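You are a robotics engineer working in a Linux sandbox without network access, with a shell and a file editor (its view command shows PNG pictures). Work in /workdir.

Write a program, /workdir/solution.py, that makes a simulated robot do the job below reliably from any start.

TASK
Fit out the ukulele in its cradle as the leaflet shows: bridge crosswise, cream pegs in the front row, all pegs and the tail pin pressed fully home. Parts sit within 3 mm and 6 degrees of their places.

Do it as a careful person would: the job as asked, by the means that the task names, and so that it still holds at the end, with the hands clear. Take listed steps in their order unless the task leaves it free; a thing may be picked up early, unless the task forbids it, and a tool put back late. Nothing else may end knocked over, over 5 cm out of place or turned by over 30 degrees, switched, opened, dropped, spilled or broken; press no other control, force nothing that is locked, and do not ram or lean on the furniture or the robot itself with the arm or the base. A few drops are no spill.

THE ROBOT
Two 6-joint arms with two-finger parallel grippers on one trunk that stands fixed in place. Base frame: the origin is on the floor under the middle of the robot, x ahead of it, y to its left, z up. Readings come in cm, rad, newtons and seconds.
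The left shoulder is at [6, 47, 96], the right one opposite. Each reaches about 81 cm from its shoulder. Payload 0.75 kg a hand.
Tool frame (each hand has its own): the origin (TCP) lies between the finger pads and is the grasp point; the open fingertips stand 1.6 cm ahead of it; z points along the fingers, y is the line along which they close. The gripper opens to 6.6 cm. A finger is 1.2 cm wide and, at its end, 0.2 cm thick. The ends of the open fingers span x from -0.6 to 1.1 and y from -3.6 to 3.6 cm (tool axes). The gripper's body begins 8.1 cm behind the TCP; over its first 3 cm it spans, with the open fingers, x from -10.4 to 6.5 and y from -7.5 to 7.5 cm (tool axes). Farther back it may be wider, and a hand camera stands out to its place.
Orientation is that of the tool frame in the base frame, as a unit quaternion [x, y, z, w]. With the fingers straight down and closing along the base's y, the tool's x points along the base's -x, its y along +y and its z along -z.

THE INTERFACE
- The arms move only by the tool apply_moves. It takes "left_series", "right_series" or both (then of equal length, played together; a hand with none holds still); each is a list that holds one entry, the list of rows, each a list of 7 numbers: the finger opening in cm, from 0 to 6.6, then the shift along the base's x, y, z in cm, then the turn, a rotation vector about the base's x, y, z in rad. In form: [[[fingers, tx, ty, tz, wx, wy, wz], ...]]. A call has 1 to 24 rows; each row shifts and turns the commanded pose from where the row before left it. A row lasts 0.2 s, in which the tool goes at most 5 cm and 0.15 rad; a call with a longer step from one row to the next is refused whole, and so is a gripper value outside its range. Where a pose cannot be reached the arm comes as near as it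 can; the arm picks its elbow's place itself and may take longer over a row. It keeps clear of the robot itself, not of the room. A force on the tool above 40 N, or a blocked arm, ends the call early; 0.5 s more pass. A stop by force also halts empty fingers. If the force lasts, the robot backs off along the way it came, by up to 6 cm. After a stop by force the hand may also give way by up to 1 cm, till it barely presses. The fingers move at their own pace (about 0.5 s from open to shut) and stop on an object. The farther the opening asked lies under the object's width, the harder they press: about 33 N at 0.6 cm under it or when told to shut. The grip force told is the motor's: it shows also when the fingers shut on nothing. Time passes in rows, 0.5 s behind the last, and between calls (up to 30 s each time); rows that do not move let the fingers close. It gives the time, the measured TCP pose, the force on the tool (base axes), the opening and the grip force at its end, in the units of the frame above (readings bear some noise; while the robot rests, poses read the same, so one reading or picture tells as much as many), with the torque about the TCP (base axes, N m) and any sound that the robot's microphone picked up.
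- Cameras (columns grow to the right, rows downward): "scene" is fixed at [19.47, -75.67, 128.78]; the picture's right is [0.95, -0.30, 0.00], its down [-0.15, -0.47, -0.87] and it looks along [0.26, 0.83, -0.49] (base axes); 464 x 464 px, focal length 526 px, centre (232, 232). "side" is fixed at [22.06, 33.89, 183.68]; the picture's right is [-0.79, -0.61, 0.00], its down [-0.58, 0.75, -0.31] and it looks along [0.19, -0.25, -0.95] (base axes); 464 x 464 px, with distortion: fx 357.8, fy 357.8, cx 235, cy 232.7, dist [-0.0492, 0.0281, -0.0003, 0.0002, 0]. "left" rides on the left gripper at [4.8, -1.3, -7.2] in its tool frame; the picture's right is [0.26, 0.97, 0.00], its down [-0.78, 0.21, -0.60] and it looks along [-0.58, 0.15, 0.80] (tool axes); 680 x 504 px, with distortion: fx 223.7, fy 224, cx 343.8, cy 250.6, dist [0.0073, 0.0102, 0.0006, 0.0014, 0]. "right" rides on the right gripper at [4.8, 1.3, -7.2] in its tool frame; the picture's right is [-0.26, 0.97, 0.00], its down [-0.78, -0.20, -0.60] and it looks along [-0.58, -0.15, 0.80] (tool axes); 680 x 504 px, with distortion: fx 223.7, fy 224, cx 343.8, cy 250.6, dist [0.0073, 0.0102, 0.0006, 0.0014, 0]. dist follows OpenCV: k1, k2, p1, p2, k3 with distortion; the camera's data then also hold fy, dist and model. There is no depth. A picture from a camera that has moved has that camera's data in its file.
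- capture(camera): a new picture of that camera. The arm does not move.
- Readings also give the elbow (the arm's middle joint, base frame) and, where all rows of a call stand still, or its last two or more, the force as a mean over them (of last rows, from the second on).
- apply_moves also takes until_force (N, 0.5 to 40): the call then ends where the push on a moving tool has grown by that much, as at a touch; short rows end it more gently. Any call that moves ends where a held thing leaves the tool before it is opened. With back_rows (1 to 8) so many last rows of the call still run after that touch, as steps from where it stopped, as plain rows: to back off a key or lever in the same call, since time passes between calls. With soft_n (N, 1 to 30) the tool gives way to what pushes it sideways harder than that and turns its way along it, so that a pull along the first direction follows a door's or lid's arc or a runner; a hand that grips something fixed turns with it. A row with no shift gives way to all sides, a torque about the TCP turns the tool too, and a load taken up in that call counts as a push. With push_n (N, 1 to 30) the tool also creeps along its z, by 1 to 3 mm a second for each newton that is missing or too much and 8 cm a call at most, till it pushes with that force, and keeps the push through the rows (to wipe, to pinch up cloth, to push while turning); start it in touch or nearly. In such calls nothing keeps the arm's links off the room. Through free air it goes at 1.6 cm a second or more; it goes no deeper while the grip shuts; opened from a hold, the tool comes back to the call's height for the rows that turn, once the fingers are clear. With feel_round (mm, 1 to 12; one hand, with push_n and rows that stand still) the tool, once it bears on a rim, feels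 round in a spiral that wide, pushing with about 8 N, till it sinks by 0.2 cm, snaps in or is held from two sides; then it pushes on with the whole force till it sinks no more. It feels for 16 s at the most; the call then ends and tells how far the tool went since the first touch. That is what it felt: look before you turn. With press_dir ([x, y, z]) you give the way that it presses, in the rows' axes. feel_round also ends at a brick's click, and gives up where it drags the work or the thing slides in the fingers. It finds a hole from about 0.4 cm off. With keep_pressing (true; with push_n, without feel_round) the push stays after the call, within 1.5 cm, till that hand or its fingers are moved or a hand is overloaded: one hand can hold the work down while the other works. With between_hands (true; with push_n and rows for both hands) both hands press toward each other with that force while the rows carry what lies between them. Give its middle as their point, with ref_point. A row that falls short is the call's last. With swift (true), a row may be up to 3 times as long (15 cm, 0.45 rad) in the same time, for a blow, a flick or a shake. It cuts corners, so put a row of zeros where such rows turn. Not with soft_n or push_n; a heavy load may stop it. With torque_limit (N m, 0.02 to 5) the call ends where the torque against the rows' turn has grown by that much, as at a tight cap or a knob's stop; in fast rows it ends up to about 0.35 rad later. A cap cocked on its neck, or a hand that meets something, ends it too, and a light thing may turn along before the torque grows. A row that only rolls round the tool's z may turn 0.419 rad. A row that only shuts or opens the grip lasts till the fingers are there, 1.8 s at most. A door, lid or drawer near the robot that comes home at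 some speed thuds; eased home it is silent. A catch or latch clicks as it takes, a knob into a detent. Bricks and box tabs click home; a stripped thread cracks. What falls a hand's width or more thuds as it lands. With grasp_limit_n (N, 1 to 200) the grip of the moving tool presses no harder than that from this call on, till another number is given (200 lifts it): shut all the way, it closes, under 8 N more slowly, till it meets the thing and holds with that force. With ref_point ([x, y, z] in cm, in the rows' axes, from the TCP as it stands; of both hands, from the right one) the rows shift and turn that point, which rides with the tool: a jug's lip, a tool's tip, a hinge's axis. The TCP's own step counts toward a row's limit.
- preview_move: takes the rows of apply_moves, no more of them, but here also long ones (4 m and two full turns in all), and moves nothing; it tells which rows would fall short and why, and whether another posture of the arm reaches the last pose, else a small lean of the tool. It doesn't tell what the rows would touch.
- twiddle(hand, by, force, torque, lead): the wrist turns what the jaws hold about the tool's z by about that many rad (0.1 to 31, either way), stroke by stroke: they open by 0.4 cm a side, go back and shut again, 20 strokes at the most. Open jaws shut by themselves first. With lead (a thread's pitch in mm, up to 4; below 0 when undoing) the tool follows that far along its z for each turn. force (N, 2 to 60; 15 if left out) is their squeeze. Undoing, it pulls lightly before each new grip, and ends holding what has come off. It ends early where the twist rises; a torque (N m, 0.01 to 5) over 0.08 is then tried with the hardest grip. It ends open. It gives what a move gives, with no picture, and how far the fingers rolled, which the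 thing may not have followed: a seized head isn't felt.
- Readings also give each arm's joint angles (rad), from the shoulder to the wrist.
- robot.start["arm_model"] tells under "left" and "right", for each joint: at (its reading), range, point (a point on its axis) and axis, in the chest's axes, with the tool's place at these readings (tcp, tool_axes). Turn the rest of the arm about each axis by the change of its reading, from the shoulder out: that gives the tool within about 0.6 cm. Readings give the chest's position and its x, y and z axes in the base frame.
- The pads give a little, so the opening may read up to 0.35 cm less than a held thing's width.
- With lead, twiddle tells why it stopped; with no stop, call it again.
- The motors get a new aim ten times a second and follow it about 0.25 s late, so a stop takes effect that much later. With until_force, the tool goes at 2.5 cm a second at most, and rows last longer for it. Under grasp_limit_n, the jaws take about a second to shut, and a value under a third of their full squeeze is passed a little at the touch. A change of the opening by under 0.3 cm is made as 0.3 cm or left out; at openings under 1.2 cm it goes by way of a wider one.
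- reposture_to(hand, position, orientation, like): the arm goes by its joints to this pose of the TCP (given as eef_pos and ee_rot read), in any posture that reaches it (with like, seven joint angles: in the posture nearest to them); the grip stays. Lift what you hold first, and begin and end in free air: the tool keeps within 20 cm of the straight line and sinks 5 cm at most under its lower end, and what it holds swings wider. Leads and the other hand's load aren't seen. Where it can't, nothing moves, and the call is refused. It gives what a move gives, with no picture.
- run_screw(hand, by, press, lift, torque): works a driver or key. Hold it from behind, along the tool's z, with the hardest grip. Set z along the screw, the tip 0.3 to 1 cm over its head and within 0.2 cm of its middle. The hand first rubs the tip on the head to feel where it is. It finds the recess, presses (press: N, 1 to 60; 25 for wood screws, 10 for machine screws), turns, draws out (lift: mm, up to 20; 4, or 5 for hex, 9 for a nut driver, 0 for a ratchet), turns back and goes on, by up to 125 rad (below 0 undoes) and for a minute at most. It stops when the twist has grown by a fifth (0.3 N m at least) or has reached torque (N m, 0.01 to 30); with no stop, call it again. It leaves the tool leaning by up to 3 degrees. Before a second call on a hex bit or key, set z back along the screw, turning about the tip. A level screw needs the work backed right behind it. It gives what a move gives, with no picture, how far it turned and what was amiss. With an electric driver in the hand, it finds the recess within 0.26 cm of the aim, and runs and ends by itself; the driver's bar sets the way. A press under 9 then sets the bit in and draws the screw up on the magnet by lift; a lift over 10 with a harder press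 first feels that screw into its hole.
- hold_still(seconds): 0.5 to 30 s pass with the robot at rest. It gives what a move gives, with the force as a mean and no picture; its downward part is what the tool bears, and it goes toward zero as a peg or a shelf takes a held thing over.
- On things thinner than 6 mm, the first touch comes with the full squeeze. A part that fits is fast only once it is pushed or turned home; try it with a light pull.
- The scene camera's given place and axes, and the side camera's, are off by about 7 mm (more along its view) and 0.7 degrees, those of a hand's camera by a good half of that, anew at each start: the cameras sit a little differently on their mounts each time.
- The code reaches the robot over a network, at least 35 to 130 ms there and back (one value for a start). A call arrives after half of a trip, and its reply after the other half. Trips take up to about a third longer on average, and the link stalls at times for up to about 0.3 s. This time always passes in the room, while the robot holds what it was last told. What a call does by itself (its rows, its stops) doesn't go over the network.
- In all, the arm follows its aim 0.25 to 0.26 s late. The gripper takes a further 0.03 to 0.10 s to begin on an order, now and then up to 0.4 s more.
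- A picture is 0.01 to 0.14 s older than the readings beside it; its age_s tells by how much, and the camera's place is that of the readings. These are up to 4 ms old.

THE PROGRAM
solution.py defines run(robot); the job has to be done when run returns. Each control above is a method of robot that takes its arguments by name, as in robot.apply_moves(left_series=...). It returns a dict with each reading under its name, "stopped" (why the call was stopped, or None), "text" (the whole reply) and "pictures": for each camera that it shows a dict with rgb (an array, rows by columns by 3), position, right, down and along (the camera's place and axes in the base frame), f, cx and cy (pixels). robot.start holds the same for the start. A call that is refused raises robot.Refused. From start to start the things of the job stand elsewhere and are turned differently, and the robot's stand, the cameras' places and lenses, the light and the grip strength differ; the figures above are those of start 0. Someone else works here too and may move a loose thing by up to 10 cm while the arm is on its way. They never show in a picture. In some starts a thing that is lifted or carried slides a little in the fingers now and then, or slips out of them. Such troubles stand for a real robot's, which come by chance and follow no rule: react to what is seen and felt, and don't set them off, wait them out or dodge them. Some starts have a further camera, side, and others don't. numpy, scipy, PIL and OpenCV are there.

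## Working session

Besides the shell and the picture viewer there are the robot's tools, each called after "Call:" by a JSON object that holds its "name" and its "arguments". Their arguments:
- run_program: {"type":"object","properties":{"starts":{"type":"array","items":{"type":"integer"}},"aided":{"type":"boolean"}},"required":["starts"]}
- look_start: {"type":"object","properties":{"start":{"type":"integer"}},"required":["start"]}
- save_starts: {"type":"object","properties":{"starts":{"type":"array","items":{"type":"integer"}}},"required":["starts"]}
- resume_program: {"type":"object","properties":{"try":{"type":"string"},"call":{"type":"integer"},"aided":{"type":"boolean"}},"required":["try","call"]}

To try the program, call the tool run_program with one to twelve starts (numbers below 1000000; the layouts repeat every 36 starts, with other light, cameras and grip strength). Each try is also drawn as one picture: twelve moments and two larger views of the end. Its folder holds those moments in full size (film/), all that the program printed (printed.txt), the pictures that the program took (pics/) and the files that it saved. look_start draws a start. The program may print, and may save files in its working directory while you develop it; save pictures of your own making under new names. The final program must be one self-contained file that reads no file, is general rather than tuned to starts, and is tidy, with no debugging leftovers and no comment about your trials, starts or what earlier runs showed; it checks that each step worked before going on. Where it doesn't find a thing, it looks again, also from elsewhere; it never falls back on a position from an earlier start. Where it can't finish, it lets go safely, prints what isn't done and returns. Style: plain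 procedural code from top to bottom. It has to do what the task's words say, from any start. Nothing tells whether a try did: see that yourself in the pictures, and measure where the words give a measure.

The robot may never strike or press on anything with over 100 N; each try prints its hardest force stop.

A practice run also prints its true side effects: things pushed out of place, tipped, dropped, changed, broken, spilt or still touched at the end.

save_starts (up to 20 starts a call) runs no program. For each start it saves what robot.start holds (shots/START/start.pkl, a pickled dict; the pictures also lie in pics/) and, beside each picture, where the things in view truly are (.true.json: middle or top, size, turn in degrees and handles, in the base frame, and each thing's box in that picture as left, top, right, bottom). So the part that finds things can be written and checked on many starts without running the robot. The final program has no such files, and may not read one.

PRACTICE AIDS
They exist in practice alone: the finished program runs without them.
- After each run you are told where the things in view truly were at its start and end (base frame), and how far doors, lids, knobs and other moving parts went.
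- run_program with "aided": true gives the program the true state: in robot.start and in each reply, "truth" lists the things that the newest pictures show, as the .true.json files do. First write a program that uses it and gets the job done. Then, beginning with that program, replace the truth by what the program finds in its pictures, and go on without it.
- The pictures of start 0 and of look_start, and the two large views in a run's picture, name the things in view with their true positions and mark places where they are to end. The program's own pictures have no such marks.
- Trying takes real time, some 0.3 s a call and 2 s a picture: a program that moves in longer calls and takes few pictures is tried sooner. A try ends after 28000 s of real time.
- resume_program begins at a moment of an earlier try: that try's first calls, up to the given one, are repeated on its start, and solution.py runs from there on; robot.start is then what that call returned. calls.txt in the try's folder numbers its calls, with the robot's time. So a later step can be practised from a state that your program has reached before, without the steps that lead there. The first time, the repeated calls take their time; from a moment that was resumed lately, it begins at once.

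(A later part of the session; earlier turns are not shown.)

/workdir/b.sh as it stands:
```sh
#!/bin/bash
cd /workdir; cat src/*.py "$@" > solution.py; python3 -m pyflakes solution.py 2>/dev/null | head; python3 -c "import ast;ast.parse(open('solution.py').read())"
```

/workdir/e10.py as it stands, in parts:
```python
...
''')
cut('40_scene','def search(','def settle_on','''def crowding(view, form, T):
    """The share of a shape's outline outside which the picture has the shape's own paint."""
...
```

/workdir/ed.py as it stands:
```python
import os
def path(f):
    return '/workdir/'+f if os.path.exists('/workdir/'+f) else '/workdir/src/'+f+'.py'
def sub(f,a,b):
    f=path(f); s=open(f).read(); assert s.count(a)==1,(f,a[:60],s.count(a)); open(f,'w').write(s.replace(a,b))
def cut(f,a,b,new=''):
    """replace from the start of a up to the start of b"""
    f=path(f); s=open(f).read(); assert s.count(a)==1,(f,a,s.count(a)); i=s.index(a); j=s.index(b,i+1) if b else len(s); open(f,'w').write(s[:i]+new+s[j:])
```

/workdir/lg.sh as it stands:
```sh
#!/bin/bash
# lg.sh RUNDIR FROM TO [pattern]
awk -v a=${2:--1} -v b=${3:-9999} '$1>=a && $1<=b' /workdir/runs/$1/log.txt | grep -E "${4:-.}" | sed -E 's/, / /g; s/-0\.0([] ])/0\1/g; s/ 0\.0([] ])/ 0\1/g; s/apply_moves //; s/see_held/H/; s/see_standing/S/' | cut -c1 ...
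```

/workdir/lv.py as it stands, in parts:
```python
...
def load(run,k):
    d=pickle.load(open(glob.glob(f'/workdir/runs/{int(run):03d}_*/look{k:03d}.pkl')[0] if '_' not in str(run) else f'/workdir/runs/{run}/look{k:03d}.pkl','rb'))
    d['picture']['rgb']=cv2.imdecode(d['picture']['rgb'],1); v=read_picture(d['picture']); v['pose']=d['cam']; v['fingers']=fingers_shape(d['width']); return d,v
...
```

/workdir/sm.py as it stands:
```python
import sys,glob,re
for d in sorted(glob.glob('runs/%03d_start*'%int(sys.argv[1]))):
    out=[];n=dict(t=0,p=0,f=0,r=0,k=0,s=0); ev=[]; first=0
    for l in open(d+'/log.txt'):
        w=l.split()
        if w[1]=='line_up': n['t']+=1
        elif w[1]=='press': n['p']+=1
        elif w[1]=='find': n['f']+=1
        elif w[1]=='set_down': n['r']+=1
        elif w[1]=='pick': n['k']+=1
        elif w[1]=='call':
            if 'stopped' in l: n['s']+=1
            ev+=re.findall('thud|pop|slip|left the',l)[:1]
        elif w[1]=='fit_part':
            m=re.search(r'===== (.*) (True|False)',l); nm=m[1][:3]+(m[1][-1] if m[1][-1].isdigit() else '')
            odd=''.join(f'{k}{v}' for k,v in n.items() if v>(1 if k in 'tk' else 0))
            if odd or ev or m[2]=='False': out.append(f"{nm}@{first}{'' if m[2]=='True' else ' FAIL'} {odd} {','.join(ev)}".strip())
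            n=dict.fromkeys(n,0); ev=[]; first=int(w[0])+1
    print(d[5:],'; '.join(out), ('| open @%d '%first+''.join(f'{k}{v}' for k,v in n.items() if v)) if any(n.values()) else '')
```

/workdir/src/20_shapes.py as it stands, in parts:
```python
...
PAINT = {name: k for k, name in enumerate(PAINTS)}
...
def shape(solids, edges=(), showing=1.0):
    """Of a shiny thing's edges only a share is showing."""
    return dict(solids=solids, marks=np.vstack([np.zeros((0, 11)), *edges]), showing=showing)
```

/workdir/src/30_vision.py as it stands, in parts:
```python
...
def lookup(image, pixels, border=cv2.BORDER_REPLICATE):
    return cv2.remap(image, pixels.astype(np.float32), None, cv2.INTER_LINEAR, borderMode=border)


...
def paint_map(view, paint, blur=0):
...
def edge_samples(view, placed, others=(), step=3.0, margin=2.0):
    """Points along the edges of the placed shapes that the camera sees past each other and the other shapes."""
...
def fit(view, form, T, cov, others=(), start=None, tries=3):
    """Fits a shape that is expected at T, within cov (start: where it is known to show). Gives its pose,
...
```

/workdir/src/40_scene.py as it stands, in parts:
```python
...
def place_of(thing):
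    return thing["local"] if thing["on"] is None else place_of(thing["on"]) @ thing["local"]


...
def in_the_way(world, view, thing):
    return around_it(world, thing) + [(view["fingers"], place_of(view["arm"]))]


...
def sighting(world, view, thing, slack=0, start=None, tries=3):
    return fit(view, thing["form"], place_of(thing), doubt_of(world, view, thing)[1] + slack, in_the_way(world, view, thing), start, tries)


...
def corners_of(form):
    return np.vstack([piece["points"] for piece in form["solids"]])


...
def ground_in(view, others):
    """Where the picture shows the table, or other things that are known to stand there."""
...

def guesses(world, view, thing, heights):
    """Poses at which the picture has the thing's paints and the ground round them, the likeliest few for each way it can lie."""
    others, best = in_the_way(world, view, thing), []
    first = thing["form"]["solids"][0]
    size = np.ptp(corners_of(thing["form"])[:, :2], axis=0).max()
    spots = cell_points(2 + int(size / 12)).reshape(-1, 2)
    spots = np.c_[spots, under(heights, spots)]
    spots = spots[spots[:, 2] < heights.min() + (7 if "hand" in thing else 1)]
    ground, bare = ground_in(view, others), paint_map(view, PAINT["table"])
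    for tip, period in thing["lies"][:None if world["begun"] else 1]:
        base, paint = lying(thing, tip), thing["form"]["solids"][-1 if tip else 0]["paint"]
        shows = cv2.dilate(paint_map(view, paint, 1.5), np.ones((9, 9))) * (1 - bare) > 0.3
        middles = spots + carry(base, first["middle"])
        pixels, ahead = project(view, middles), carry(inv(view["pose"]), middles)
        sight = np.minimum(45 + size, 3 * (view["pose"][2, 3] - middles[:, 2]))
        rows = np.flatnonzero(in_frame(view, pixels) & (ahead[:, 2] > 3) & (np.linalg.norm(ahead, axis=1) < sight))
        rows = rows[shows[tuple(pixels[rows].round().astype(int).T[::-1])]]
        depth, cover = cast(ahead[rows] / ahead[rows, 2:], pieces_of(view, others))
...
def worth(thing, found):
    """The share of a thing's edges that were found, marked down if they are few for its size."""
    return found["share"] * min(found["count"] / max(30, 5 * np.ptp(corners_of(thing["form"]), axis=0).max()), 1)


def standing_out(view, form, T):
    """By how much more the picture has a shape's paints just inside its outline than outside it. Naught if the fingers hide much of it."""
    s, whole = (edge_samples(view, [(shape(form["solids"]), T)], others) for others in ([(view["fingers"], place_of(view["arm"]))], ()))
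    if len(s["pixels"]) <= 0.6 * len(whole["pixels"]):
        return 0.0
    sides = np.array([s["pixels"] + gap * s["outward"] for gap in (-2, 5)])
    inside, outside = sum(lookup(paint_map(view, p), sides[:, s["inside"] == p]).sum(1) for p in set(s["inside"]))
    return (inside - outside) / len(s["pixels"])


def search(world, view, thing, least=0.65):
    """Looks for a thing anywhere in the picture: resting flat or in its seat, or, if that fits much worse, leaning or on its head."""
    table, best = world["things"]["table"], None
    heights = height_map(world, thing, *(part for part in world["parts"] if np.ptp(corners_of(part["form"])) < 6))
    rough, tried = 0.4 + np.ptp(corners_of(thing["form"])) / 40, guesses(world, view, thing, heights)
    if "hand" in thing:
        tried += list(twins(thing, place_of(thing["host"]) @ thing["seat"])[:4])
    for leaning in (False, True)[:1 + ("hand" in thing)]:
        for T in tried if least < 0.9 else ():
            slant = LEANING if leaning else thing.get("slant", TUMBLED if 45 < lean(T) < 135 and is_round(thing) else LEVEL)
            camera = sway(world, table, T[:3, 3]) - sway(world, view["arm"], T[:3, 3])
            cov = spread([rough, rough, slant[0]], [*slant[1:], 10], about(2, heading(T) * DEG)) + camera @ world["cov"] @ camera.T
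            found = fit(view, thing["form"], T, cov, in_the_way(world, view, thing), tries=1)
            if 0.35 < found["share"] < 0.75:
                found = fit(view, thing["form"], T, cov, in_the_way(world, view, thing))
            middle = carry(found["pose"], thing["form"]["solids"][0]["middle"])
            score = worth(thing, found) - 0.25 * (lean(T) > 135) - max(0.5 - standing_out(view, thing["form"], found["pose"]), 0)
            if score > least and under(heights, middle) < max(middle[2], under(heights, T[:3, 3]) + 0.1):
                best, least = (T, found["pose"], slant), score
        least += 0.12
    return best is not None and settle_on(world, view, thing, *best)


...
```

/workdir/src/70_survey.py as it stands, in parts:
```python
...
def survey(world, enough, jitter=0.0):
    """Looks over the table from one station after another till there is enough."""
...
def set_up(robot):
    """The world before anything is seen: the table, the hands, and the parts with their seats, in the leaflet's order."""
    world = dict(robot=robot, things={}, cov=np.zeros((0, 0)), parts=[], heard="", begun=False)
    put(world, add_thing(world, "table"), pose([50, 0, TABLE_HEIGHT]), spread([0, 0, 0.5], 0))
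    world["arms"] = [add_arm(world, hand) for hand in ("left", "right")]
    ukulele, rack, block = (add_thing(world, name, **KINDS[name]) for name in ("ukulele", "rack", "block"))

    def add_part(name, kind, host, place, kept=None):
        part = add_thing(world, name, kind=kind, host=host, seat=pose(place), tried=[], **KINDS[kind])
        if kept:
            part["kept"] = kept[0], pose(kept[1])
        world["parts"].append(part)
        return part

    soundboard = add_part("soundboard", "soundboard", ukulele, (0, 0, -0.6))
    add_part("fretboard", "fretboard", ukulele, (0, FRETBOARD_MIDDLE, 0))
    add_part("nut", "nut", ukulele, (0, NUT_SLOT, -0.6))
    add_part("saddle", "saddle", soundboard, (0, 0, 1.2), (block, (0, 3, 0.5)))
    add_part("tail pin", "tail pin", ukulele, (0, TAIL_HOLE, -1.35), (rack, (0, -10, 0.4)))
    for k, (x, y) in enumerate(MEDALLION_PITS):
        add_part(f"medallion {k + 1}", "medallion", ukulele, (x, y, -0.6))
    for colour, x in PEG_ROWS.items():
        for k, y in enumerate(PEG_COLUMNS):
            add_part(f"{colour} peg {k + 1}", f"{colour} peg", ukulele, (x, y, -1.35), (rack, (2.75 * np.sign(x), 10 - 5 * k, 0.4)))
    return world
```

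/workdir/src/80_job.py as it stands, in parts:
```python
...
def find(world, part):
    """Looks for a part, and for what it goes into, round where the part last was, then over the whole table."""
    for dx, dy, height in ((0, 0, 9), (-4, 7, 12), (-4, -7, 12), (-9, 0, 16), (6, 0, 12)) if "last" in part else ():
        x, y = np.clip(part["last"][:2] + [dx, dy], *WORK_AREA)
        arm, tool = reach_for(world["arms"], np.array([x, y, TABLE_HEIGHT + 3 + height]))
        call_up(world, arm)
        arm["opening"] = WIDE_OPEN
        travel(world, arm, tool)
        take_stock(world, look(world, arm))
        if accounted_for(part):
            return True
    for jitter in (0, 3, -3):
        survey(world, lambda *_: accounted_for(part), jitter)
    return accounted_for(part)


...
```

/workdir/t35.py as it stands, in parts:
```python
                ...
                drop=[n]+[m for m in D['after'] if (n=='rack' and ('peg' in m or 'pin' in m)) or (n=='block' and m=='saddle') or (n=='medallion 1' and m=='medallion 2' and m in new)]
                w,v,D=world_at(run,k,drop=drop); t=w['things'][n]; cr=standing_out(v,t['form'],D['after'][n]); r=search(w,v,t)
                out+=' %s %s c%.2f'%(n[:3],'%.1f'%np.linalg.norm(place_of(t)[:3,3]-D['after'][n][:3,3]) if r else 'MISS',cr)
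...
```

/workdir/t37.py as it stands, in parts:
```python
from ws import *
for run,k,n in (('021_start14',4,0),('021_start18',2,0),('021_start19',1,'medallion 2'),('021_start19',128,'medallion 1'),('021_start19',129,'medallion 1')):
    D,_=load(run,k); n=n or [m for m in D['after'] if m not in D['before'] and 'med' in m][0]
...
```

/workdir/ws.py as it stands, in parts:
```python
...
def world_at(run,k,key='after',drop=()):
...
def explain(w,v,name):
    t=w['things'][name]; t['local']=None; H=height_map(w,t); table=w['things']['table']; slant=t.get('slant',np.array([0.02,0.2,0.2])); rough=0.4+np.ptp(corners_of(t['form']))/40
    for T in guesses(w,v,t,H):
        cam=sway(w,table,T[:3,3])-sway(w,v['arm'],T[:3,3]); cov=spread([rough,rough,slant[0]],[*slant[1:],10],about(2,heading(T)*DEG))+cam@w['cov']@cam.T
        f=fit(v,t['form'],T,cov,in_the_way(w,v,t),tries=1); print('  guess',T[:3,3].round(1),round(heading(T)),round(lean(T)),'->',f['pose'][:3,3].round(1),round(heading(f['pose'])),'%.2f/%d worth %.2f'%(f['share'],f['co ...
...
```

```bash
cd /workdir; cat eng.py | head -40; cat > t72.py <<'EOF'
"""all finds (true or ghost) in the first looks: worth, standing_out, grounded"""
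from ws import *
def grounded(view, form, T, others, gap=6):
    s = edge_samples(view, [(shape(form["solids"]), T)], others)
    if not len(s['pixels']): return 0,0
    g=np.minimum(ground_in(view, others)/0.7,1)
    val=np.maximum(*(lookup(g, (s["pixels"] + k * s["outward"])[None])[0] for k in (gap,2*gap)))
    return val.mean(), np.linalg.norm(((1-val)[:,None]*s['outward']).mean(0))
for run in sys.argv[1:]:
    for k in range(6):
        D,_=load(run,k); out=''
        for n in ('soundboard','fretboard','nut','medallion 1','rack','block'):
            drop=[n]+[m for m in D['after'] if (n=='rack' and ('peg' in m or 'pin' in m)) or (n=='block' and m=='saddle') or (n=='medallion 1' and m=='medallion 2')]
            w,v,D=world_at(run,k,drop=drop); t=w['things'][n]; r=search(w,v,t)
            if r:
                T=place_of(t); f=sighting(w,v,t)
                print(run[4:],k,n[:4],T[:2,3].round(0),'worth %.2f so %.2f gr %.2f side %.2f'%(worth(t,f),standing_out(v,t['form'],T),*grounded(v,t['form'],T,in_the_way(w,v,t))),flush=True)
EOF
(python3 t72.py 038_start219 038_start220 038_start221 038_start222 038_start223 038_start225 > /tmp/a1.txt &) ; python3 t72.py 038_start226 038_start227 038_start228 038_start230 038_start231 038_start233 > /tmp/a2.txt; sleep 20; cat /tmp/a1.txt /tmp/a2.txt | grep fret; cat /tmp/a1.txt /tmp/a2.txt | grep -v fret | awk '{for(i=1;i<=NF;i++) if($i=="gr" && $(i+1)<0.85) print}'; cat /tmp/a1.txt /tmp/a2.txt | wc -l
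```

```text
import sys,glob,time; sys.path.insert(0,'/workdir')
for _f in sorted(glob.glob('/workdir/src/[0-7]*.py')): exec(compile(open(_f).read(),_f,'exec'))
from dv import *
np.set_printoptions(precision=3,suppress=True,linewidth=170)
def vw(p):
    v=read_picture(p); R,t=camof(p); u,_,w=np.linalg.svd(R); v['pose']=pose(t,u@w); return v
def draw(v,placed,others=(),sc=2,reach=2,im=None,gamma=1):
    if im is None: im=cv2.resize((255*(v["rgb"]/255)**gamma).clip(0,255).astype(np.uint8),None,fx=sc,fy=sc,interpolation=cv2.INTER_CUBIC)
    s=edge_samples(v,placed,others,step=max(1.2,5/sc))
    if len(s['pixels']):
        o,q=find_edges(v,s,reach)
        for p,oo,qq in zip(s['pixels'],o,q):
            c=(0,255,255) if qq>0.25 and abs(oo)<1 else (255,0,255)
            cv2.circle(im,tuple(int(x) for x in np.round(((p+0.5)*sc-0.5)*16)),10,c,-1,cv2.LINE_AA,4)
    return im
def cropat(v,im,P,r,sc,size=400):
    c=(project(v,np.array(P,float))*sc).astype(int); R=int(r*sc); c=np.clip(c,0,[im.shape[1],im.shape[0]])
    im=np.pad(im,((R,R),(R,R),(0,0))); return cv2.resize(im[c[1]:c[1]+2*R,c[0]:c[0]+2*R][::-1,::-1],(size,size),interpolation=cv2.INTER_AREA)
def ortho2(v,xr,yr,z,s,T=np.eye(4)):
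    ys=np.arange(yr[1],yr[0],-1/s); xs=np.arange(xr[1],xr[0],-1/s)
    Y,X=np.meshgrid(ys,xs); P=carry(T,np.stack([X,Y,0*X+z],-1)); uv=project(v,P).astype(np.float32)
    uv[carry(inv(v['pose']),P)[...,2]<0.5]=-9
    return cv2.remap(v['rgb'],uv,None,cv2.INTER_CUBIC).clip(0,255).astype(np.uint8)
from scipy.spatial import cKDTree
def ba(build,P,free,items,reaches=(4,3,2,2),psig=0.5,say=True,eps=0.02):
    """items: list of dict(view, T, cov, others, [tie]); build(P)->shape (or build(P,item)). Refines P and each T."""
    P=dict(P); P0=dict(P); n=len(free)
    for it in items: it.setdefault('T0',it['T'].copy())
    for reach in reaches:
        H=np.eye(n)/psig**2; g=np.array([(P0[k]-P[k])/psig**2 for k in free]); keep=[]; res=[]
        bb=(lambda P,it:build(P,it)) if build.__code__.co_argcount==2 else None
        if not bb: base=build(P); pert=[build({**P,k:P[k]+eps}) for k in free]
        for it in items:
            v=it['view'];T=it['T']
            if bb: base=bb(P,it); pert=[bb({**P,k:P[k]+eps},it) for k in free]
            s=edge_samples(v,[(base,T)],it.get('others',()),step=2)
            if len(s['pixels'])<8: keep.append(None); continue
            o,q=find_edges(v,s,reach); J=np.einsum('ni,nij->nj',s['outward'],pixel_rates(v,s['points'],T[:3,3]))
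            K=np.zeros((len(o),n))
            for j,f in enumerate(pert):
start219 0 fret [43. -8.] worth 0.96 so 0.96 gr 0.96 side 0.04
start219 1 fret [42. -8.] worth 0.94 so 0.92 gr 0.84 side 0.16
start219 3 fret [43. -8.] worth 0.97 so 0.99 gr 1.00 side 0.00
start219 4 fret [43. -8.] worth 0.84 so 0.94 gr 0.89 side 0.11
start219 5 fret [43. -8.] worth 0.68 so 0.93 gr 0.97 side 0.03
start220 0 fret [74. 56.] worth 0.73 so 0.48 gr 0.51 side 0.46
start220 1 fret [39. -5.] worth 0.92 so 0.97 gr 0.94 side 0.04
start220 4 fret [39. -5.] worth 0.89 so 0.93 gr 0.94 side 0.03
start221 0 fret [81. 56.] worth 0.64 so 0.52 gr 0.61 side 0.39
start221 1 fret [ 40. -13.] worth 0.85 so 0.94 gr 0.88 side 0.12
start221 4 fret [ 40. -12.] worth 0.88 so 0.90 gr 0.88 side 0.12
start221 5 fret [ 40. -12.] worth 0.87 so 0.83 gr 0.86 side 0.14
start222 0 fret [80. 53.] worth 0.93 so 0.51 gr 0.57 side 0.42
start222 1 fret [37. -8.] worth 0.94 so 0.91 gr 0.94 side 0.05
start222 4 fret [37. -8.] worth 0.92 so 0.90 gr 0.96 side 0.04
start222 5 fret [38. -8.] worth 0.86 so 0.83 gr 0.97 side 0.03
start223 0 fret [80. 56.] worth 0.84 so 0.59 gr 0.65 side 0.35
start223 1 fret [41. -4.] worth 0.89 so 0.94 gr 0.82 side 0.18
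start223 4 fret [41. -4.] worth 0.89 so 0.93 gr 0.83 side 0.17
start225 0 fret [76. 56.] worth 0.80 so 0.51 gr 0.51 side 0.47
start225 1 fret [ 41. -15.] worth 0.96 so 0.92 gr 0.89 side 0.08
start225 4 fret [ 41. -15.] worth 0.94 so 0.93 gr 0.88 side 0.09
start225 5 fret [ 41. -15.] worth 0.94 so 0.95 gr 0.84 side 0.16
start226 0 fret [78. 56.] worth 0.62 so 0.48 gr 0.51 side 0.46
start226 1 fret [39. -9.] worth 0.89 so 0.94 gr 0.96 side 0.00
start226 4 fret [38. -9.] worth 0.89 so 0.91 gr 0.96 side 0.00
start226 5 fret [38. -9.] worth 0.80 so 0.84 gr 0.94 side 0.06
start227 0 fret [79. 57.] worth 0.75 so 0.51 gr 0.51 side 0.46
start227 1 fret [ 38. -10.] worth 0.93 so 0.95 gr 0.96 side 0.04
start227 4 fret [38. -9.] worth 0.91 so 0.92 gr 0.96 side 0.04
start227 5 fret [38. -9.] worth 0.91 so 0.86 gr 0.95 side 0.05
start228 1 fret [34. -9.] worth 0.94 so 0.78 gr 0.96 side 0.04
start228 4 fret [34. -9.] worth 0.97 so 0.84 gr 0.94 side 0.06
start230 1 fret [41. -8.] worth 0.92 so 0.94 gr 0.89 side 0.11
start230 4 fret [40. -9.] worth 0.92 so 0.92 gr 0.90 side 0.10
start230 5 fret [40. -9.] worth 0.90 so 0.88 gr 0.96 side 0.04
start231 0 fret [76. 51.] worth 0.81 so 0.49 gr 0.52 side 0.47
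start231 1 fret [ 37. -13.] worth 0.93 so 0.95 gr 0.95 side 0.05
start231 4 fret [ 38. -13.] worth 0.94 so 0.97 gr 0.95 side 0.05
start231 5 fret [ 38. -13.] worth 0.87 so 0.89 gr 0.95 side 0.05
start233 0 fret [78. 59.] worth 0.74 so 0.51 gr 0.52 side 0.45
start233 1 fret [38. -4.] worth 0.90 so 0.93 gr 0.95 side 0.04
start233 4 fret [37. -4.] worth 0.82 so 0.86 gr 0.95 side 0.04
start219 0 soun [56. 36.] worth 0.90 so 0.90 gr 0.70 side 0.07
start219 1 soun [56. 36.] worth 0.92 so 0.91 gr 0.84 side 0.09
start219 2 soun [56. 36.] worth 1.00 so 0.98 gr 0.77 side 0.07
start220 0 soun [49. 32.] worth 0.86 so 0.92 gr 0.60 side 0.01
start220 1 soun [49. 32.] worth 0.85 so 0.93 gr 0.76 side 0.01
start220 2 soun [49. 32.] worth 0.99 so 0.96 gr 0.71 side 0.03
start221 0 soun [56. 36.] worth 0.96 so 0.92 gr 0.70 side 0.00
start221 1 soun [55. 36.] worth 0.95 so 0.89 gr 0.79 side 0.03
start221 2 soun [55. 36.] worth 1.00 so 0.97 gr 0.74 side 0.01
start222 2 soun [66. 32.] worth 0.98 so 0.97 gr 0.84 side 0.10
start223 0 soun [66. 31.] worth 0.97 so 0.97 gr 0.82 side 0.03
start223 1 soun [66. 32.] worth 0.92 so 0.91 gr 0.83 side 0.13
start225 0 soun [54. 35.] worth 0.84 so 0.94 gr 0.81 side 0.01
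start225 1 soun [54. 35.] worth 0.93 so 0.92 gr 0.80 side 0.01
start225 2 soun [55. 36.] worth 0.97 so 0.99 gr 0.84 side 0.13
start226 0 soun [55. 38.] worth 0.93 so 0.90 gr 0.81 side 0.10
start226 2 soun [55. 39.] worth 0.97 so 0.98 gr 0.80 side 0.13
start227 0 soun [58. 35.] worth 0.88 so 0.98 gr 0.83 side 0.09
start227 1 soun [59. 35.] worth 0.90 so 0.95 gr 0.83 side 0.06
start227 2 soun [60. 34.] worth 0.89 so 0.99 gr 0.79 side 0.11
start228 0 soun [49. 39.] worth 0.82 so 0.91 gr 0.81 side 0.10
start228 1 soun [49. 39.] worth 0.88 so 0.82 gr 0.76 side 0.12
start228 2 soun [50. 39.] worth 1.00 so 0.97 gr 0.74 side 0.00
start230 2 soun [42. 41.] worth 1.00 so 0.97 gr 0.68 side 0.00
start231 0 soun [49. 34.] worth 0.94 so 0.89 gr 0.59 side 0.07
start231 1 soun [49. 34.] worth 0.91 so 0.94 gr 0.76 side 0.15
start231 2 soun [49. 34.] worth 1.00 so 0.98 gr 0.76 side 0.13
start231 3 soun [49. 34.] worth 0.82 so 0.87 gr 0.83 side 0.11
start233 0 soun [61. 39.] worth 0.88 so 0.96 gr 0.84 side 0.08
204
```

```bash
cd /workdir; cp -r src src_ctx13b; cat > /tmp/e.py <<'EOF'
import sys; sys.path.insert(0,'/workdir')
from ed import *
sub('40_scene','''def standing_out(view, form, T):
    """By how much more the picture has a shape's paints just inside its outline than outside it. Naught if the fingers hide much of it."""
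''','''def standing_out(view, form, T, ground):
    """By how much more the picture has a shape's paints just inside its outline than outside it. That is marked down
    if the ground shows on one side of it only, as along the table's edge, and is naught if the fingers hide much of it."""
''')
sub('40_scene','''    return (inside - outside) / len(s["pixels"])
''','''    groundless = np.maximum(1 - lookup(ground, np.array([s["pixels"] + gap * s["outward"] for gap in (6, 12)])).max(0) / 0.7, 0)
    return (inside - outside - np.linalg.norm(groundless @ s["outward"])) / len(s["pixels"])
''')
sub('40_scene','''    rough, tried = 0.4 + np.ptp(corners_of(thing["form"])) / 40, guesses(world, view, thing, heights)
''','''    size, others = np.ptp(corners_of(thing["form"])), in_the_way(world, view, thing)
    rough, ground = 0.4 + size / 40, ground_in(view, others)
    tried = [T for T in guesses(world, view, thing, heights, ground)
             if all(np.linalg.norm(T[:2, 3] - place[:2]) > 3 + size / 2 for place in thing.get("not at", ()))]
''')
sub('40_scene','''            found = fit(view, thing["form"], T, cov, in_the_way(world, view, thing), tries=1)
            if 0.35 < found["share"] < 0.75:
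                found = fit(view, thing["form"], T, cov, in_the_way(world, view, thing))
''','''            found = fit(view, thing["form"], T, cov, others, tries=1)
            if 0.35 < found["share"] < 0.75:
                found = fit(view, thing["form"], T, cov, others)
''')
sub('40_scene','''max(0.5 - standing_out(view, thing["form"], found["pose"]), 0)''','''max(0.5 - standing_out(view, thing["form"], found["pose"], ground), 0)''')
sub('40_scene','def guesses(world, view, thing, heights):','def guesses(world, view, thing, heights, ground):')
sub('40_scene','''    ground, bare = ground_in(view, others), paint_map(view, PAINT["table"])
''','''    bare = paint_map(view, PAINT["table"])
''')
sub('80_job','''    """Looks for a part, and for what it goes into, round where the part last was, then over the whole table."""
''','''    """Looks for a part, and for what it goes into, round where the part last was, then over the whole table.
    At first, what shows from afar where a close look found nothing is passed over."""
''')
sub('80_job','''    for jitter in (0, 3, -3):
        survey(''','''    for jitter in (0, 3, -3):
        part["not at"] = [part["last"]] if "last" in part and not jitter else []
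        survey(''')
EOF
python3 /tmp/e.py; sed -i 's/guesses(w,v,t,H)/guesses(w,v,t,H,ground_in(v,in_the_way(w,v,t)))/' ws.py; sed -i "s/standing_out(v,t\['form'\],D\['after'\]\[n\])/standing_out(v,t['form'],D['after'][n],ground_in(v,in_the_way(w,v,t)))/" t35.py; sed -i "s/standing_out(v,t\['form'\],T)/standing_out(v,t['form'],T,ground_in(v,in_the_way(w,v,t)))/" t72.py
./b.sh; python3 lint.py
cp /tmp/a1.txt /tmp/b1.txt; cp /tmp/a2.txt /tmp/b2.txt
(python3 t72.py 038_start219 038_start220 038_start221 038_start222 038_start223 038_start225 > /tmp/a1.txt &) ; python3 t72.py 038_start226 038_start227 038_start228 038_start230 038_start231 038_start233 > /tmp/a2.txt; sleep 20; diff <(cat /tmp/b1.txt /tmp/b2.txt | awk '{print $1,$2,$3}') <(cat /tmp/a1.txt /tmp/a2.txt| awk '{print $1,$2,$3}'); cat /tmp/a1.txt /tmp/a2.txt | awk '{for(i=1;i<=NF;i++) if($i=="so" && $(i+1)<0.65) print}'
```

```text
unused [] twice []
long [] 1847 lines
21d20
< start220 0 fret
41d39
< start221 0 fret
60d57
< start222 0 fret
94d90
< start225 0 fret
110d105
< start226 0 fret
125d119
< start227 0 fret
172d165
< start231 0 fret
187d179
< start233 0 fret
start219 4 meda [41. 11.] worth 0.86 so 0.55 gr 1.00 side 0.00
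start220 1 meda [42. 10.] worth 0.83 so 0.61 gr 1.00 side 0.00
start220 4 meda [42. 10.] worth 0.87 so 0.56 gr 1.00 side 0.00
start221 0 meda [43.  4.] worth 0.81 so 0.49 gr 1.00 side 0.00
start221 1 meda [43.  4.] worth 0.87 so 0.61 gr 1.00 side 0.00
start221 3 meda [43.  4.] worth 0.87 so 0.55 gr 1.00 side 0.00
start221 4 meda [34. 18.] worth 0.92 so 0.59 gr 1.00 side 0.00
start222 0 meda [51. 26.] worth 0.93 so 0.58 gr 1.00 side 0.00
start222 4 meda [ 39. -22.] worth 0.90 so 0.60 gr 1.00 side 0.00
start222 5 meda [ 39. -22.] worth 0.86 so 0.58 gr 1.00 side 0.00
start223 0 fret [80. 56.] worth 0.84 so 0.23 gr 0.65 side 0.35
start223 1 meda [40. 16.] worth 0.84 so 0.63 gr 1.00 side 0.00
start225 2 meda [34. 21.] worth 0.81 so 0.54 gr 1.00 side 0.00
start225 4 nut [32.  3.] worth 0.76 so 0.59 gr 0.98 side 0.02
start226 0 meda [49. 25.] worth 0.90 so 0.54 gr 1.00 side 0.00
start226 3 meda [48. 24.] worth 0.91 so 0.63 gr 1.00 side 0.00
start227 0 meda [44.  1.] worth 0.87 so 0.41 gr 1.00 side 0.00
start227 1 meda [37. 15.] worth 0.83 so 0.52 gr 1.00 side 0.00
start227 4 meda [37. 15.] worth 0.90 so 0.64 gr 1.00 side 0.00
start228 1 meda [ 43. -12.] worth 0.83 so 0.63 gr 1.00 side 0.00
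start228 4 meda [ 43. -12.] worth 0.84 so 0.51 gr 1.00 side 0.00
start228 5 meda [ 43. -12.] worth 0.82 so 0.55 gr 1.00 side 0.00
start230 4 meda [33.  8.] worth 0.85 so 0.54 gr 1.00 side 0.00
start231 1 nut [32.  6.] worth 0.79 so 0.38 gr 1.00 side 0.00
start231 4 meda [36.  1.] worth 0.75 so 0.42 gr 1.00 side 0.00
start233 0 meda [45. -6.] worth 0.89 so 0.61 gr 1.00 side 0.00
start233 2 meda [43. 39.] worth 0.85 so 0.61 gr 1.00 side 0.00
start233 3 meda [44. -6.] worth 0.89 so 0.54 gr 1.00 side 0.00
start233 4 meda [44. -6.] worth 0.76 so 0.58 gr 1.00 side 0.00
```

```bash
cd /workdir; python3 - <<'EOF'
from ed import *
sub('40_scene','outside - np.linalg.norm(groundless','outside - 1.5 * np.linalg.norm(groundless')
EOF
python3 t72.py 038_start223 | grep fret; (python3 t35.py ghost > /tmp/g.txt 2>&1 &); python3 t35.py reg 037_start216 037_start217 037_start218 037_start224 037_start229 037_start232 037_start239 037_start243 037_start248 037_start249 | grep MISS; sleep 5; cat /tmp/g.txt
```

```text
start223 1 fret [41. -4.] worth 0.89 so 0.66 gr 0.82 side 0.18
start223 4 fret [41. -4.] worth 0.89 so 0.67 gr 0.83 side 0.17
start224 1  blo MISS c0.88 fre 0.1 c0.91 nut 0.1 c0.86
start232 0  rac MISS c1.00 sou 0.1 c0.65 med 0.0 c0.45
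start248 3  rac MISS c1.00
021_start19 48 True [ 55.81 -24.58  77.27] 0 True 0.93
021_start19 52 False
021_start19 54 True [ 55.76 -24.58  77.28] 0 True 0.82
021_start19 55 False
021_start19 70 True [ 55.54 -24.49  77.78] 0 False 0.79
021_start19 73 True [ 55.77 -24.6   77.26] 0 True 0.93
021_start19 80 False
021_start19 82 True [ 55.73 -24.59  77.27] 0 True 0.86
021_start19 83 False
021_start14 75 True [59.03 -1.29 77.14] 0 True 0.96
021_start14 76 True [59.06 -1.32 77.14] 0 True 0.88
021_start14 79 True [58.9  -1.39 77.17] 0 True 0.97
021_start14 82 True [58.98 -1.31 77.22] 0 True 0.95
021_start19 128 False
021_start19 129 False
021_start19 130 False
021_start19 131 False
021_start19 132 False
```

```bash
cd /workdir; python3 sm.py 38; ./lg.sh 038_start231 62 100 | grep -v sink | head -70
```

```text
038_start219 nut@24 r1k2; sad@40 t3r1k2; tai@68 r1k2; med1@84 t11r1k2s1; med2@122 t3; bla1@134 t2p1; bla4@166 p1; cre1@179 p1; cre2@192 p1 
038_start220 fre@14 f3k4; nut@50 r1k2; sad@66 s1; tai@75 p1r1k2; med1@97 t2r2k3s1; med2@122 f1k2; bla1@133 p1; cre1@173 p1; cre2@186 p1; cre4@208 p1 
038_start221 fre@14 k2; nut@24 f1r1k3; sad@43 t2; tai@56 p1r1k2; med1@78 k2; bla1@96 p1; bla2@109 p1; cre1@139 p1 
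038_start222 nut@22 f1k2; sad@35 t3p1f1r1k3; tai@72 p2r1k2; med1@99 t2; med2@109 t2f1k2; bla1@127 p1; bla3@149 p1; bla4@162 p1; cre2@184 p1; cre4@206 p1 
038_start223 nut@22 f1r1k3s1 left the; tai@51 p1r1k2; bla3@107 p1; cre2@138 p1; cre3@151 p1; cre4@164 p1 
038_start225 sou@0 k2; fre@16 f1k2; nut@33 t2f1k2; sad@49 t3; tai@63 p1r1k2; bla1@103 p1; bla2@116 p1; bla4@138 t2; cre1@149 p1; cre2@162 p1; cre4@184 p1 
038_start226 fre@14 f9k10s1 left the; nut@98 f2r1k4; tai@132 r1k2; med2@156 s1 
038_start227 fre@14 FAIL f11k12; nut@116 r1k2; tai@141 t3p1r1k2; med1@167 s1; bla3@200 p1; cre1@222 p1; cre2@235 p1; cre3@248 p1 
038_start228 nut@22 t2r1k2; tai@49 p1f1r1k3; bla2@100 p1; cre1@131 p1; cre2@144 p1; cre4@166 p1 
038_start230 fre@16 f1k2s1 left the; tai@45 p2r1k2; med1@72 t2; med2@82 f1; cre2@140 p1 
038_start231 nut@24 t2; sad@35 t2f1k2; med2@80 t6p10k6; bla3@176 p1; cre1@198 p1; cre2@211 p1 
038_start233 fre@14 f7k8; nut@86 f2r4k8s1 left the; sad@132 t2p2k2; tai@158 t3p1r1k2; cre2@245 p1; cre3@258 p1; cre4@271 p1 
62 inspect saddle True proud -0.06 -0.00 +0.01 h -0.69 -0.66 r -1.1 -0.3 0 uku 0.86/571 sou 0.95/94 sad 1.00/38
62 fit_part ===== saddle True 116 calls; now 265 t 450.9 cpu 64.43 wall 606.25
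63 S True [34.49 -55.07 74.4] cre 0.55/12 cre 0.65/28 tai 1.00/113
64 S True [34.5 -55.07 74.4] cre 0.00/0 cre 0.67/14 tai 0.75/61
65 H -62.44 -27.63 h -0.78 -0.78 r -0.3 +0.3 +0.0 F [9 -8 -10] w 1.65 [2.15 0 2.86] uku 0.50/17 tai 0.73/73 tai 0.97/59
65 pick tail pin True right cost 9.76 w 1.8 tilt 49.86 False
66 H -0.58 -0.41 h +4.50 +4.52 r +1.4 +2.0 +0.0 F [-17 -24 2] w 1.65 [2.16 0 2.84] uku 0.89/463 tai 0.64/67 tai 0.82/58
67 H +0.18 -0.02 h +1.74 +1.74 r -0.1 -0.2 0 F [4 5 4] w 1.65 [2.17 0 2.83] uku 0.97/479 tai 0.77/71 tai 0.84/57
68 H +0.22 +0.13 h +0.70 +0.71 r +0.3 +0.4 +0.0 F [-15 -26 4] w 1.65 [2.18 0 2.82] uku 0.98/495 tai 0.73/67 tai 0.74/58
68 line_up 3 +0.22 +0.13 h +0.70 +0.71 r +0.3 +0.4 +0.0
69 H -0.04 +0.00 h -0.59 -0.58 r -0.2 +1.5 +0.0 F [-11 -18 5] w 1.65 [2.17 0 2.83] uku 0.96/477 tai 0.68/50 tai 0.74/51
70 H -0.04 +0.03 h -1.14 -1.13 r +0.5 +0.8 +0.0 F [-6 -10 -2] w 1.65 [2.17 0 2.82] uku 0.95/488 tai 0.62/36 tai 0.69/40
70 call 294 {'heard': 'snap'}
70 push_in 6 -0.16 +0.01 h -1.37 -1.36 r +0.4 +0.6 +0.0
70 enter ----- tail pin True 13
71 inspect tail pin True proud -0.01 -0.00 +0.01 h -1.36 -1.36 r -0.2 -0.1 +0.0 uku 0.95/391 tai 0.86/102
71 fit_part ===== tail pin True 34 calls; now 299 t 515.8 cpu 72.46 wall 684.93
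72 S True [55.9 18.1 74.0] uku 0.22/22 med 0.88/142 med 0.88/142
73 S True [55.9 18.1 74.0] med 0.60/51 med 0.69/55 med 0.69/116
74 H -16.21 +17.25 h -1.54 -1.41 r -1.7 -1.9 0 F [18 -5 -10] w 2.64 [0.87 -0.02 2.15] uku 0.30/21 med 0.61/34 med 0.76/50
74 pick medallion 1 True left cost 4.7 w 2.8 tilt 43.82 False
75 H -0.46 -1.03 h +5.86 +6.08 r -2.6 +3.8 -0.1 F [-17 21 2] w 2.64 [0.83 0 2.2] uku 0.95/593 med 0.90/59
76 H -0.11 -0.24 h +1.31 +1.61 r -0.1 +6.1 -0.1 F [5 -6 4] w 2.64 [0.83 0 2.21] uku 0.94/645 med 0.65/46 med 0.70/51
77 H -0.21 +0.03 h +0.55 +0.85 r +0.0 +6.1 -0.1 F [-18 22 3] w 2.64 [0.83 0 2.21] med 0.38/47 med 0.44/36 med 0.35/49
77 line_up 5 -0.21 +0.03 h +0.55 +0.85 r +0.0 +6.1 -0.1
78 H +0.13 +0.03 h -0.51 -0.24 r 0 +5.5 -0.1 F [-20 24 5] w 2.64 [0.83 0 2.21] med 0.39/10 med 0.43/21 med 0.56/19
78 push_in 3 +0.26 +0.08 h -0.52 -0.27 r -0.1 +5.1 -0.1
78 enter ----- medallion 1 True 23
79 inspect medallion 1 True proud 0.13 -0.00 -0.02 h -0.51 -0.47 r +0.2 -0.7 0 uku 0.94/561 med 0.90/112
79 fit_part ===== medallion 1 True 45 calls; now 344 t 586.1 cpu 80.96 wall 764.97
80 S True [35.55 0.44 74.01] uku 0.70/205 med 0.87/119 med 0.87/119
81 S True [35.55 0.44 74.01] uku 0.71/181 med 0.86/138 med 0.86/138
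82 H -4.71 +13.36 h -0.54 -0.41 r -0.4 -2.5 +0.0 F [0 0 -8] w 2.64 [0.61 0 2.29] uku 0.67/138 uku 0.77/194 med 0.89/140
82 pick medallion 2 True right cost 0.02 w 2.8 tilt 8.85 False
83 H -0.03 +0.19 h +5.77 +6.10 r +0.2 +6.6 +0.2 F [-22 -21 -2] w 2.64 [0.62 0.01 2.28] uku 0.81/370 med 0.92/148
84 H +0.06 +0.08 h +1.58 +1.86 r +0.1 +5.8 +0.1 F [2 4 5] w 2.64 [0.63 0.01 2.26] uku 0.83/407 med 0.90/145
85 H +0.03 +0.05 h +0.68 +0.96 r -0.1 +5.8 +0.1 F [3 3 5] w 2.64 [0.63 0.01 2.26] uku 0.83/429 med 0.95/157
85 line_up 2 +0.03 +0.05 h +0.68 +0.96 r -0.1 +5.8 +0.1
86 H +0.06 +0.05 h -0.46 -0.39 r -0.6 -1.4 +0.0 F [3 4 12] w 2.64 [0.57 0.02 2.17] uku 0.80/414 med 0.75/98 med 1.00/144
86 push_in 3 -0.00 +0.02 h -0.45 -0.38 r -0.5 -1.3 +0.0
86 enter ----- medallion 2 True 18
87 inspect medallion 2 True proud 0.31 -0.01 +0.01 h -0.36 -0.29 r -1.0 -1.1 +0.0 uku 0.85/444 med 0.98/128
89 press 6
90 inspect medallion 2 True proud 0.32 -0.01 +0.01 h -0.35 -0.28 r -1.0 -1.0 +0.0 uku 0.84/473 med 0.97/130
92 press 10
93 inspect medallion 2 True proud 0.32 -0.01 +0.01 h -0.35 -0.28 r -0.9 -1.1 +0.0 uku 0.85/462 med 0.99/138
94 S True [48.38 -5.61 77.38] uku 0.89/395 med 0.99/120 med 0.99/120
95 S True [48.39 -5.6 77.36] uku 0.83/358 med 0.98/134 med 0.98/134
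96 H +0.10 +0.03 h +2.55 +2.64 r +0.9 -1.6 0 F [-3 -3 -8] w 2.64 [0.74 0.01 2.46] uku 0.91/328 med 0.89/140
96 pick medallion 2 True right cost 0.02 w 2.8 tilt 8.91 False
97 H -0.10 +0.21 h +5.53 +5.82 r +0.1 +6.0 -0.1 F [-11 -12 0] w 2.64 [0.76 0.01 2.44] uku 0.82/396 med 0.91/142
98 H +0.06 -0.06 h +1.77 +2.07 r 0 +6.1 -0.1 F [6 5 5] w 2.64 [0.77 0.01 2.43] uku 0.84/459 med 0.88/138
99 H -0.08 +0.06 h +0.46 +0.78 r 0 +6.5 -0.1 F [-3 -3 3] w 2.64 [0.76 0.01 2.44] uku 0.83/457 med 0.94/155
99 line_up 2 -0.08 +0.06 h +0.46 +0.78 r 0 +6.5 -0.1
100 H -0.00 +0.05 h -0.38 -0.37 r 0 +0.2 +0.0 F [4 4 11] w 2.64 [0.71 0.02 2.37] uku 0.80/392 med 0.77/97 med 1.00/142
100 push_in 3 -0.04 -0.02 h -0.39 -0.38 r -0.1 +0.3 +0.0
100 enter ----- medallion 2 True 16
```

```bash
cd /workdir; ./lg.sh 038_start231 100 180 | grep -E "inspect|press|=====" | head -40; grep -h "inspect medallion" runs/03[678]_*/log.txt | awk '$5=="True"{printf "%.2f\n",$7}' | sort -n | uniq -c | awk '{printf "%s:%s ",$2,$1}'; rm -f v/a.png; python3 lv.py 038_start231 87 90 93 101 c=medallion_2 r=70 n=4
```

```text
101 inspect medallion 2 True proud 0.3 -0.01 +0.01 h -0.36 -0.30 r -0.9 -0.9 +0.0 uku 0.86/471 med 0.99/130
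103 press 6
104 inspect medallion 2 True proud 0.31 -0.01 +0.01 h -0.36 -0.29 r -0.8 -1.0 +0.0 uku 0.85/465 med 0.98/138
106 press 10
107 inspect medallion 2 True proud 0.29 -0.01 +0.01 h -0.37 -0.31 r -0.8 -1.1 +0.0 uku 0.86/491 med 0.99/133
115 inspect medallion 2 True proud 0.32 -0.01 +0.00 h -0.34 -0.28 r -0.5 -1.2 +0.0 uku 0.85/465 med 0.98/132
117 press 6
118 inspect medallion 2 True proud 0.31 -0.01 +0.00 h -0.34 -0.29 r -0.6 -1.0 +0.0 uku 0.85/485 med 0.98/139
120 press 10
121 inspect medallion 2 True proud 0.31 -0.01 +0.00 h -0.35 -0.29 r -0.6 -1.1 +0.0 uku 0.85/491 med 1.00/135
129 inspect medallion 2 True proud 0.29 -0.01 +0.01 h -0.38 -0.31 r -1.1 -1.0 +0.0 uku 0.85/480 med 0.97/127
131 press 6
132 inspect medallion 2 True proud 0.3 -0.01 +0.01 h -0.37 -0.30 r -1.0 -0.9 +0.0 uku 0.84/480 med 1.00/138
134 press 10
135 inspect medallion 2 True proud 0.29 -0.01 +0.02 h -0.38 -0.31 r -0.8 -1.2 +0.0 uku 0.86/484 med 0.99/132
143 inspect medallion 2 True proud 0.3 -0.01 +0.01 h -0.36 -0.30 r -0.5 -1.1 0 uku 0.85/520 med 0.99/132
145 press 6
146 inspect medallion 2 True proud 0.27 -0.01 +0.00 h -0.40 -0.33 r -0.5 -1.4 0 uku 0.86/488 med 0.98/129
148 press 10
149 inspect medallion 2 True proud 0.29 -0.01 +0.00 h -0.37 -0.31 r -0.5 -1.2 0 uku 0.85/493 med 0.98/132
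157 inspect medallion 2 True proud 0.25 -0.01 +0.01 h -0.41 -0.35 r -1.0 -0.8 +0.0 uku 0.84/522 med 0.97/130
157 fit_part ===== medallion 2 True 315 calls; now 659 t 989.4 cpu 115.48 wall 1227.41
166 inspect black peg 1 True proud 0.09 -0.00 +0.00 h -1.27 -1.26 r +0.7 -1.0 0 uku 0.92/264 bla 0.76/39 bla 0.78/39
166 fit_part ===== black peg 1 True 33 calls; now 692 t 1038.3 cpu 119.18 wall 1285.19
175 inspect black peg 2 True proud 0.08 -0.01 +0.00 h -1.28 -1.27 r +0.5 -0.3 0 uku 0.88/253 bla 0.76/39 bla 0.78/40
175 fit_part ===== black peg 2 True 34 calls; now 726 t 1081.5 cpu 122.93 wall 1345.04
0.10:1 0.11:1 0.13:6 0.14:5 0.15:4 0.16:6 0.17:7 0.18:7 0.19:5 0.20:5 0.21:5 0.22:3 0.23:4 0.24:2 0.25:2 0.26:1 0.27:2 0.29:5 0.30:5 0.31:4 0.32:3 
```

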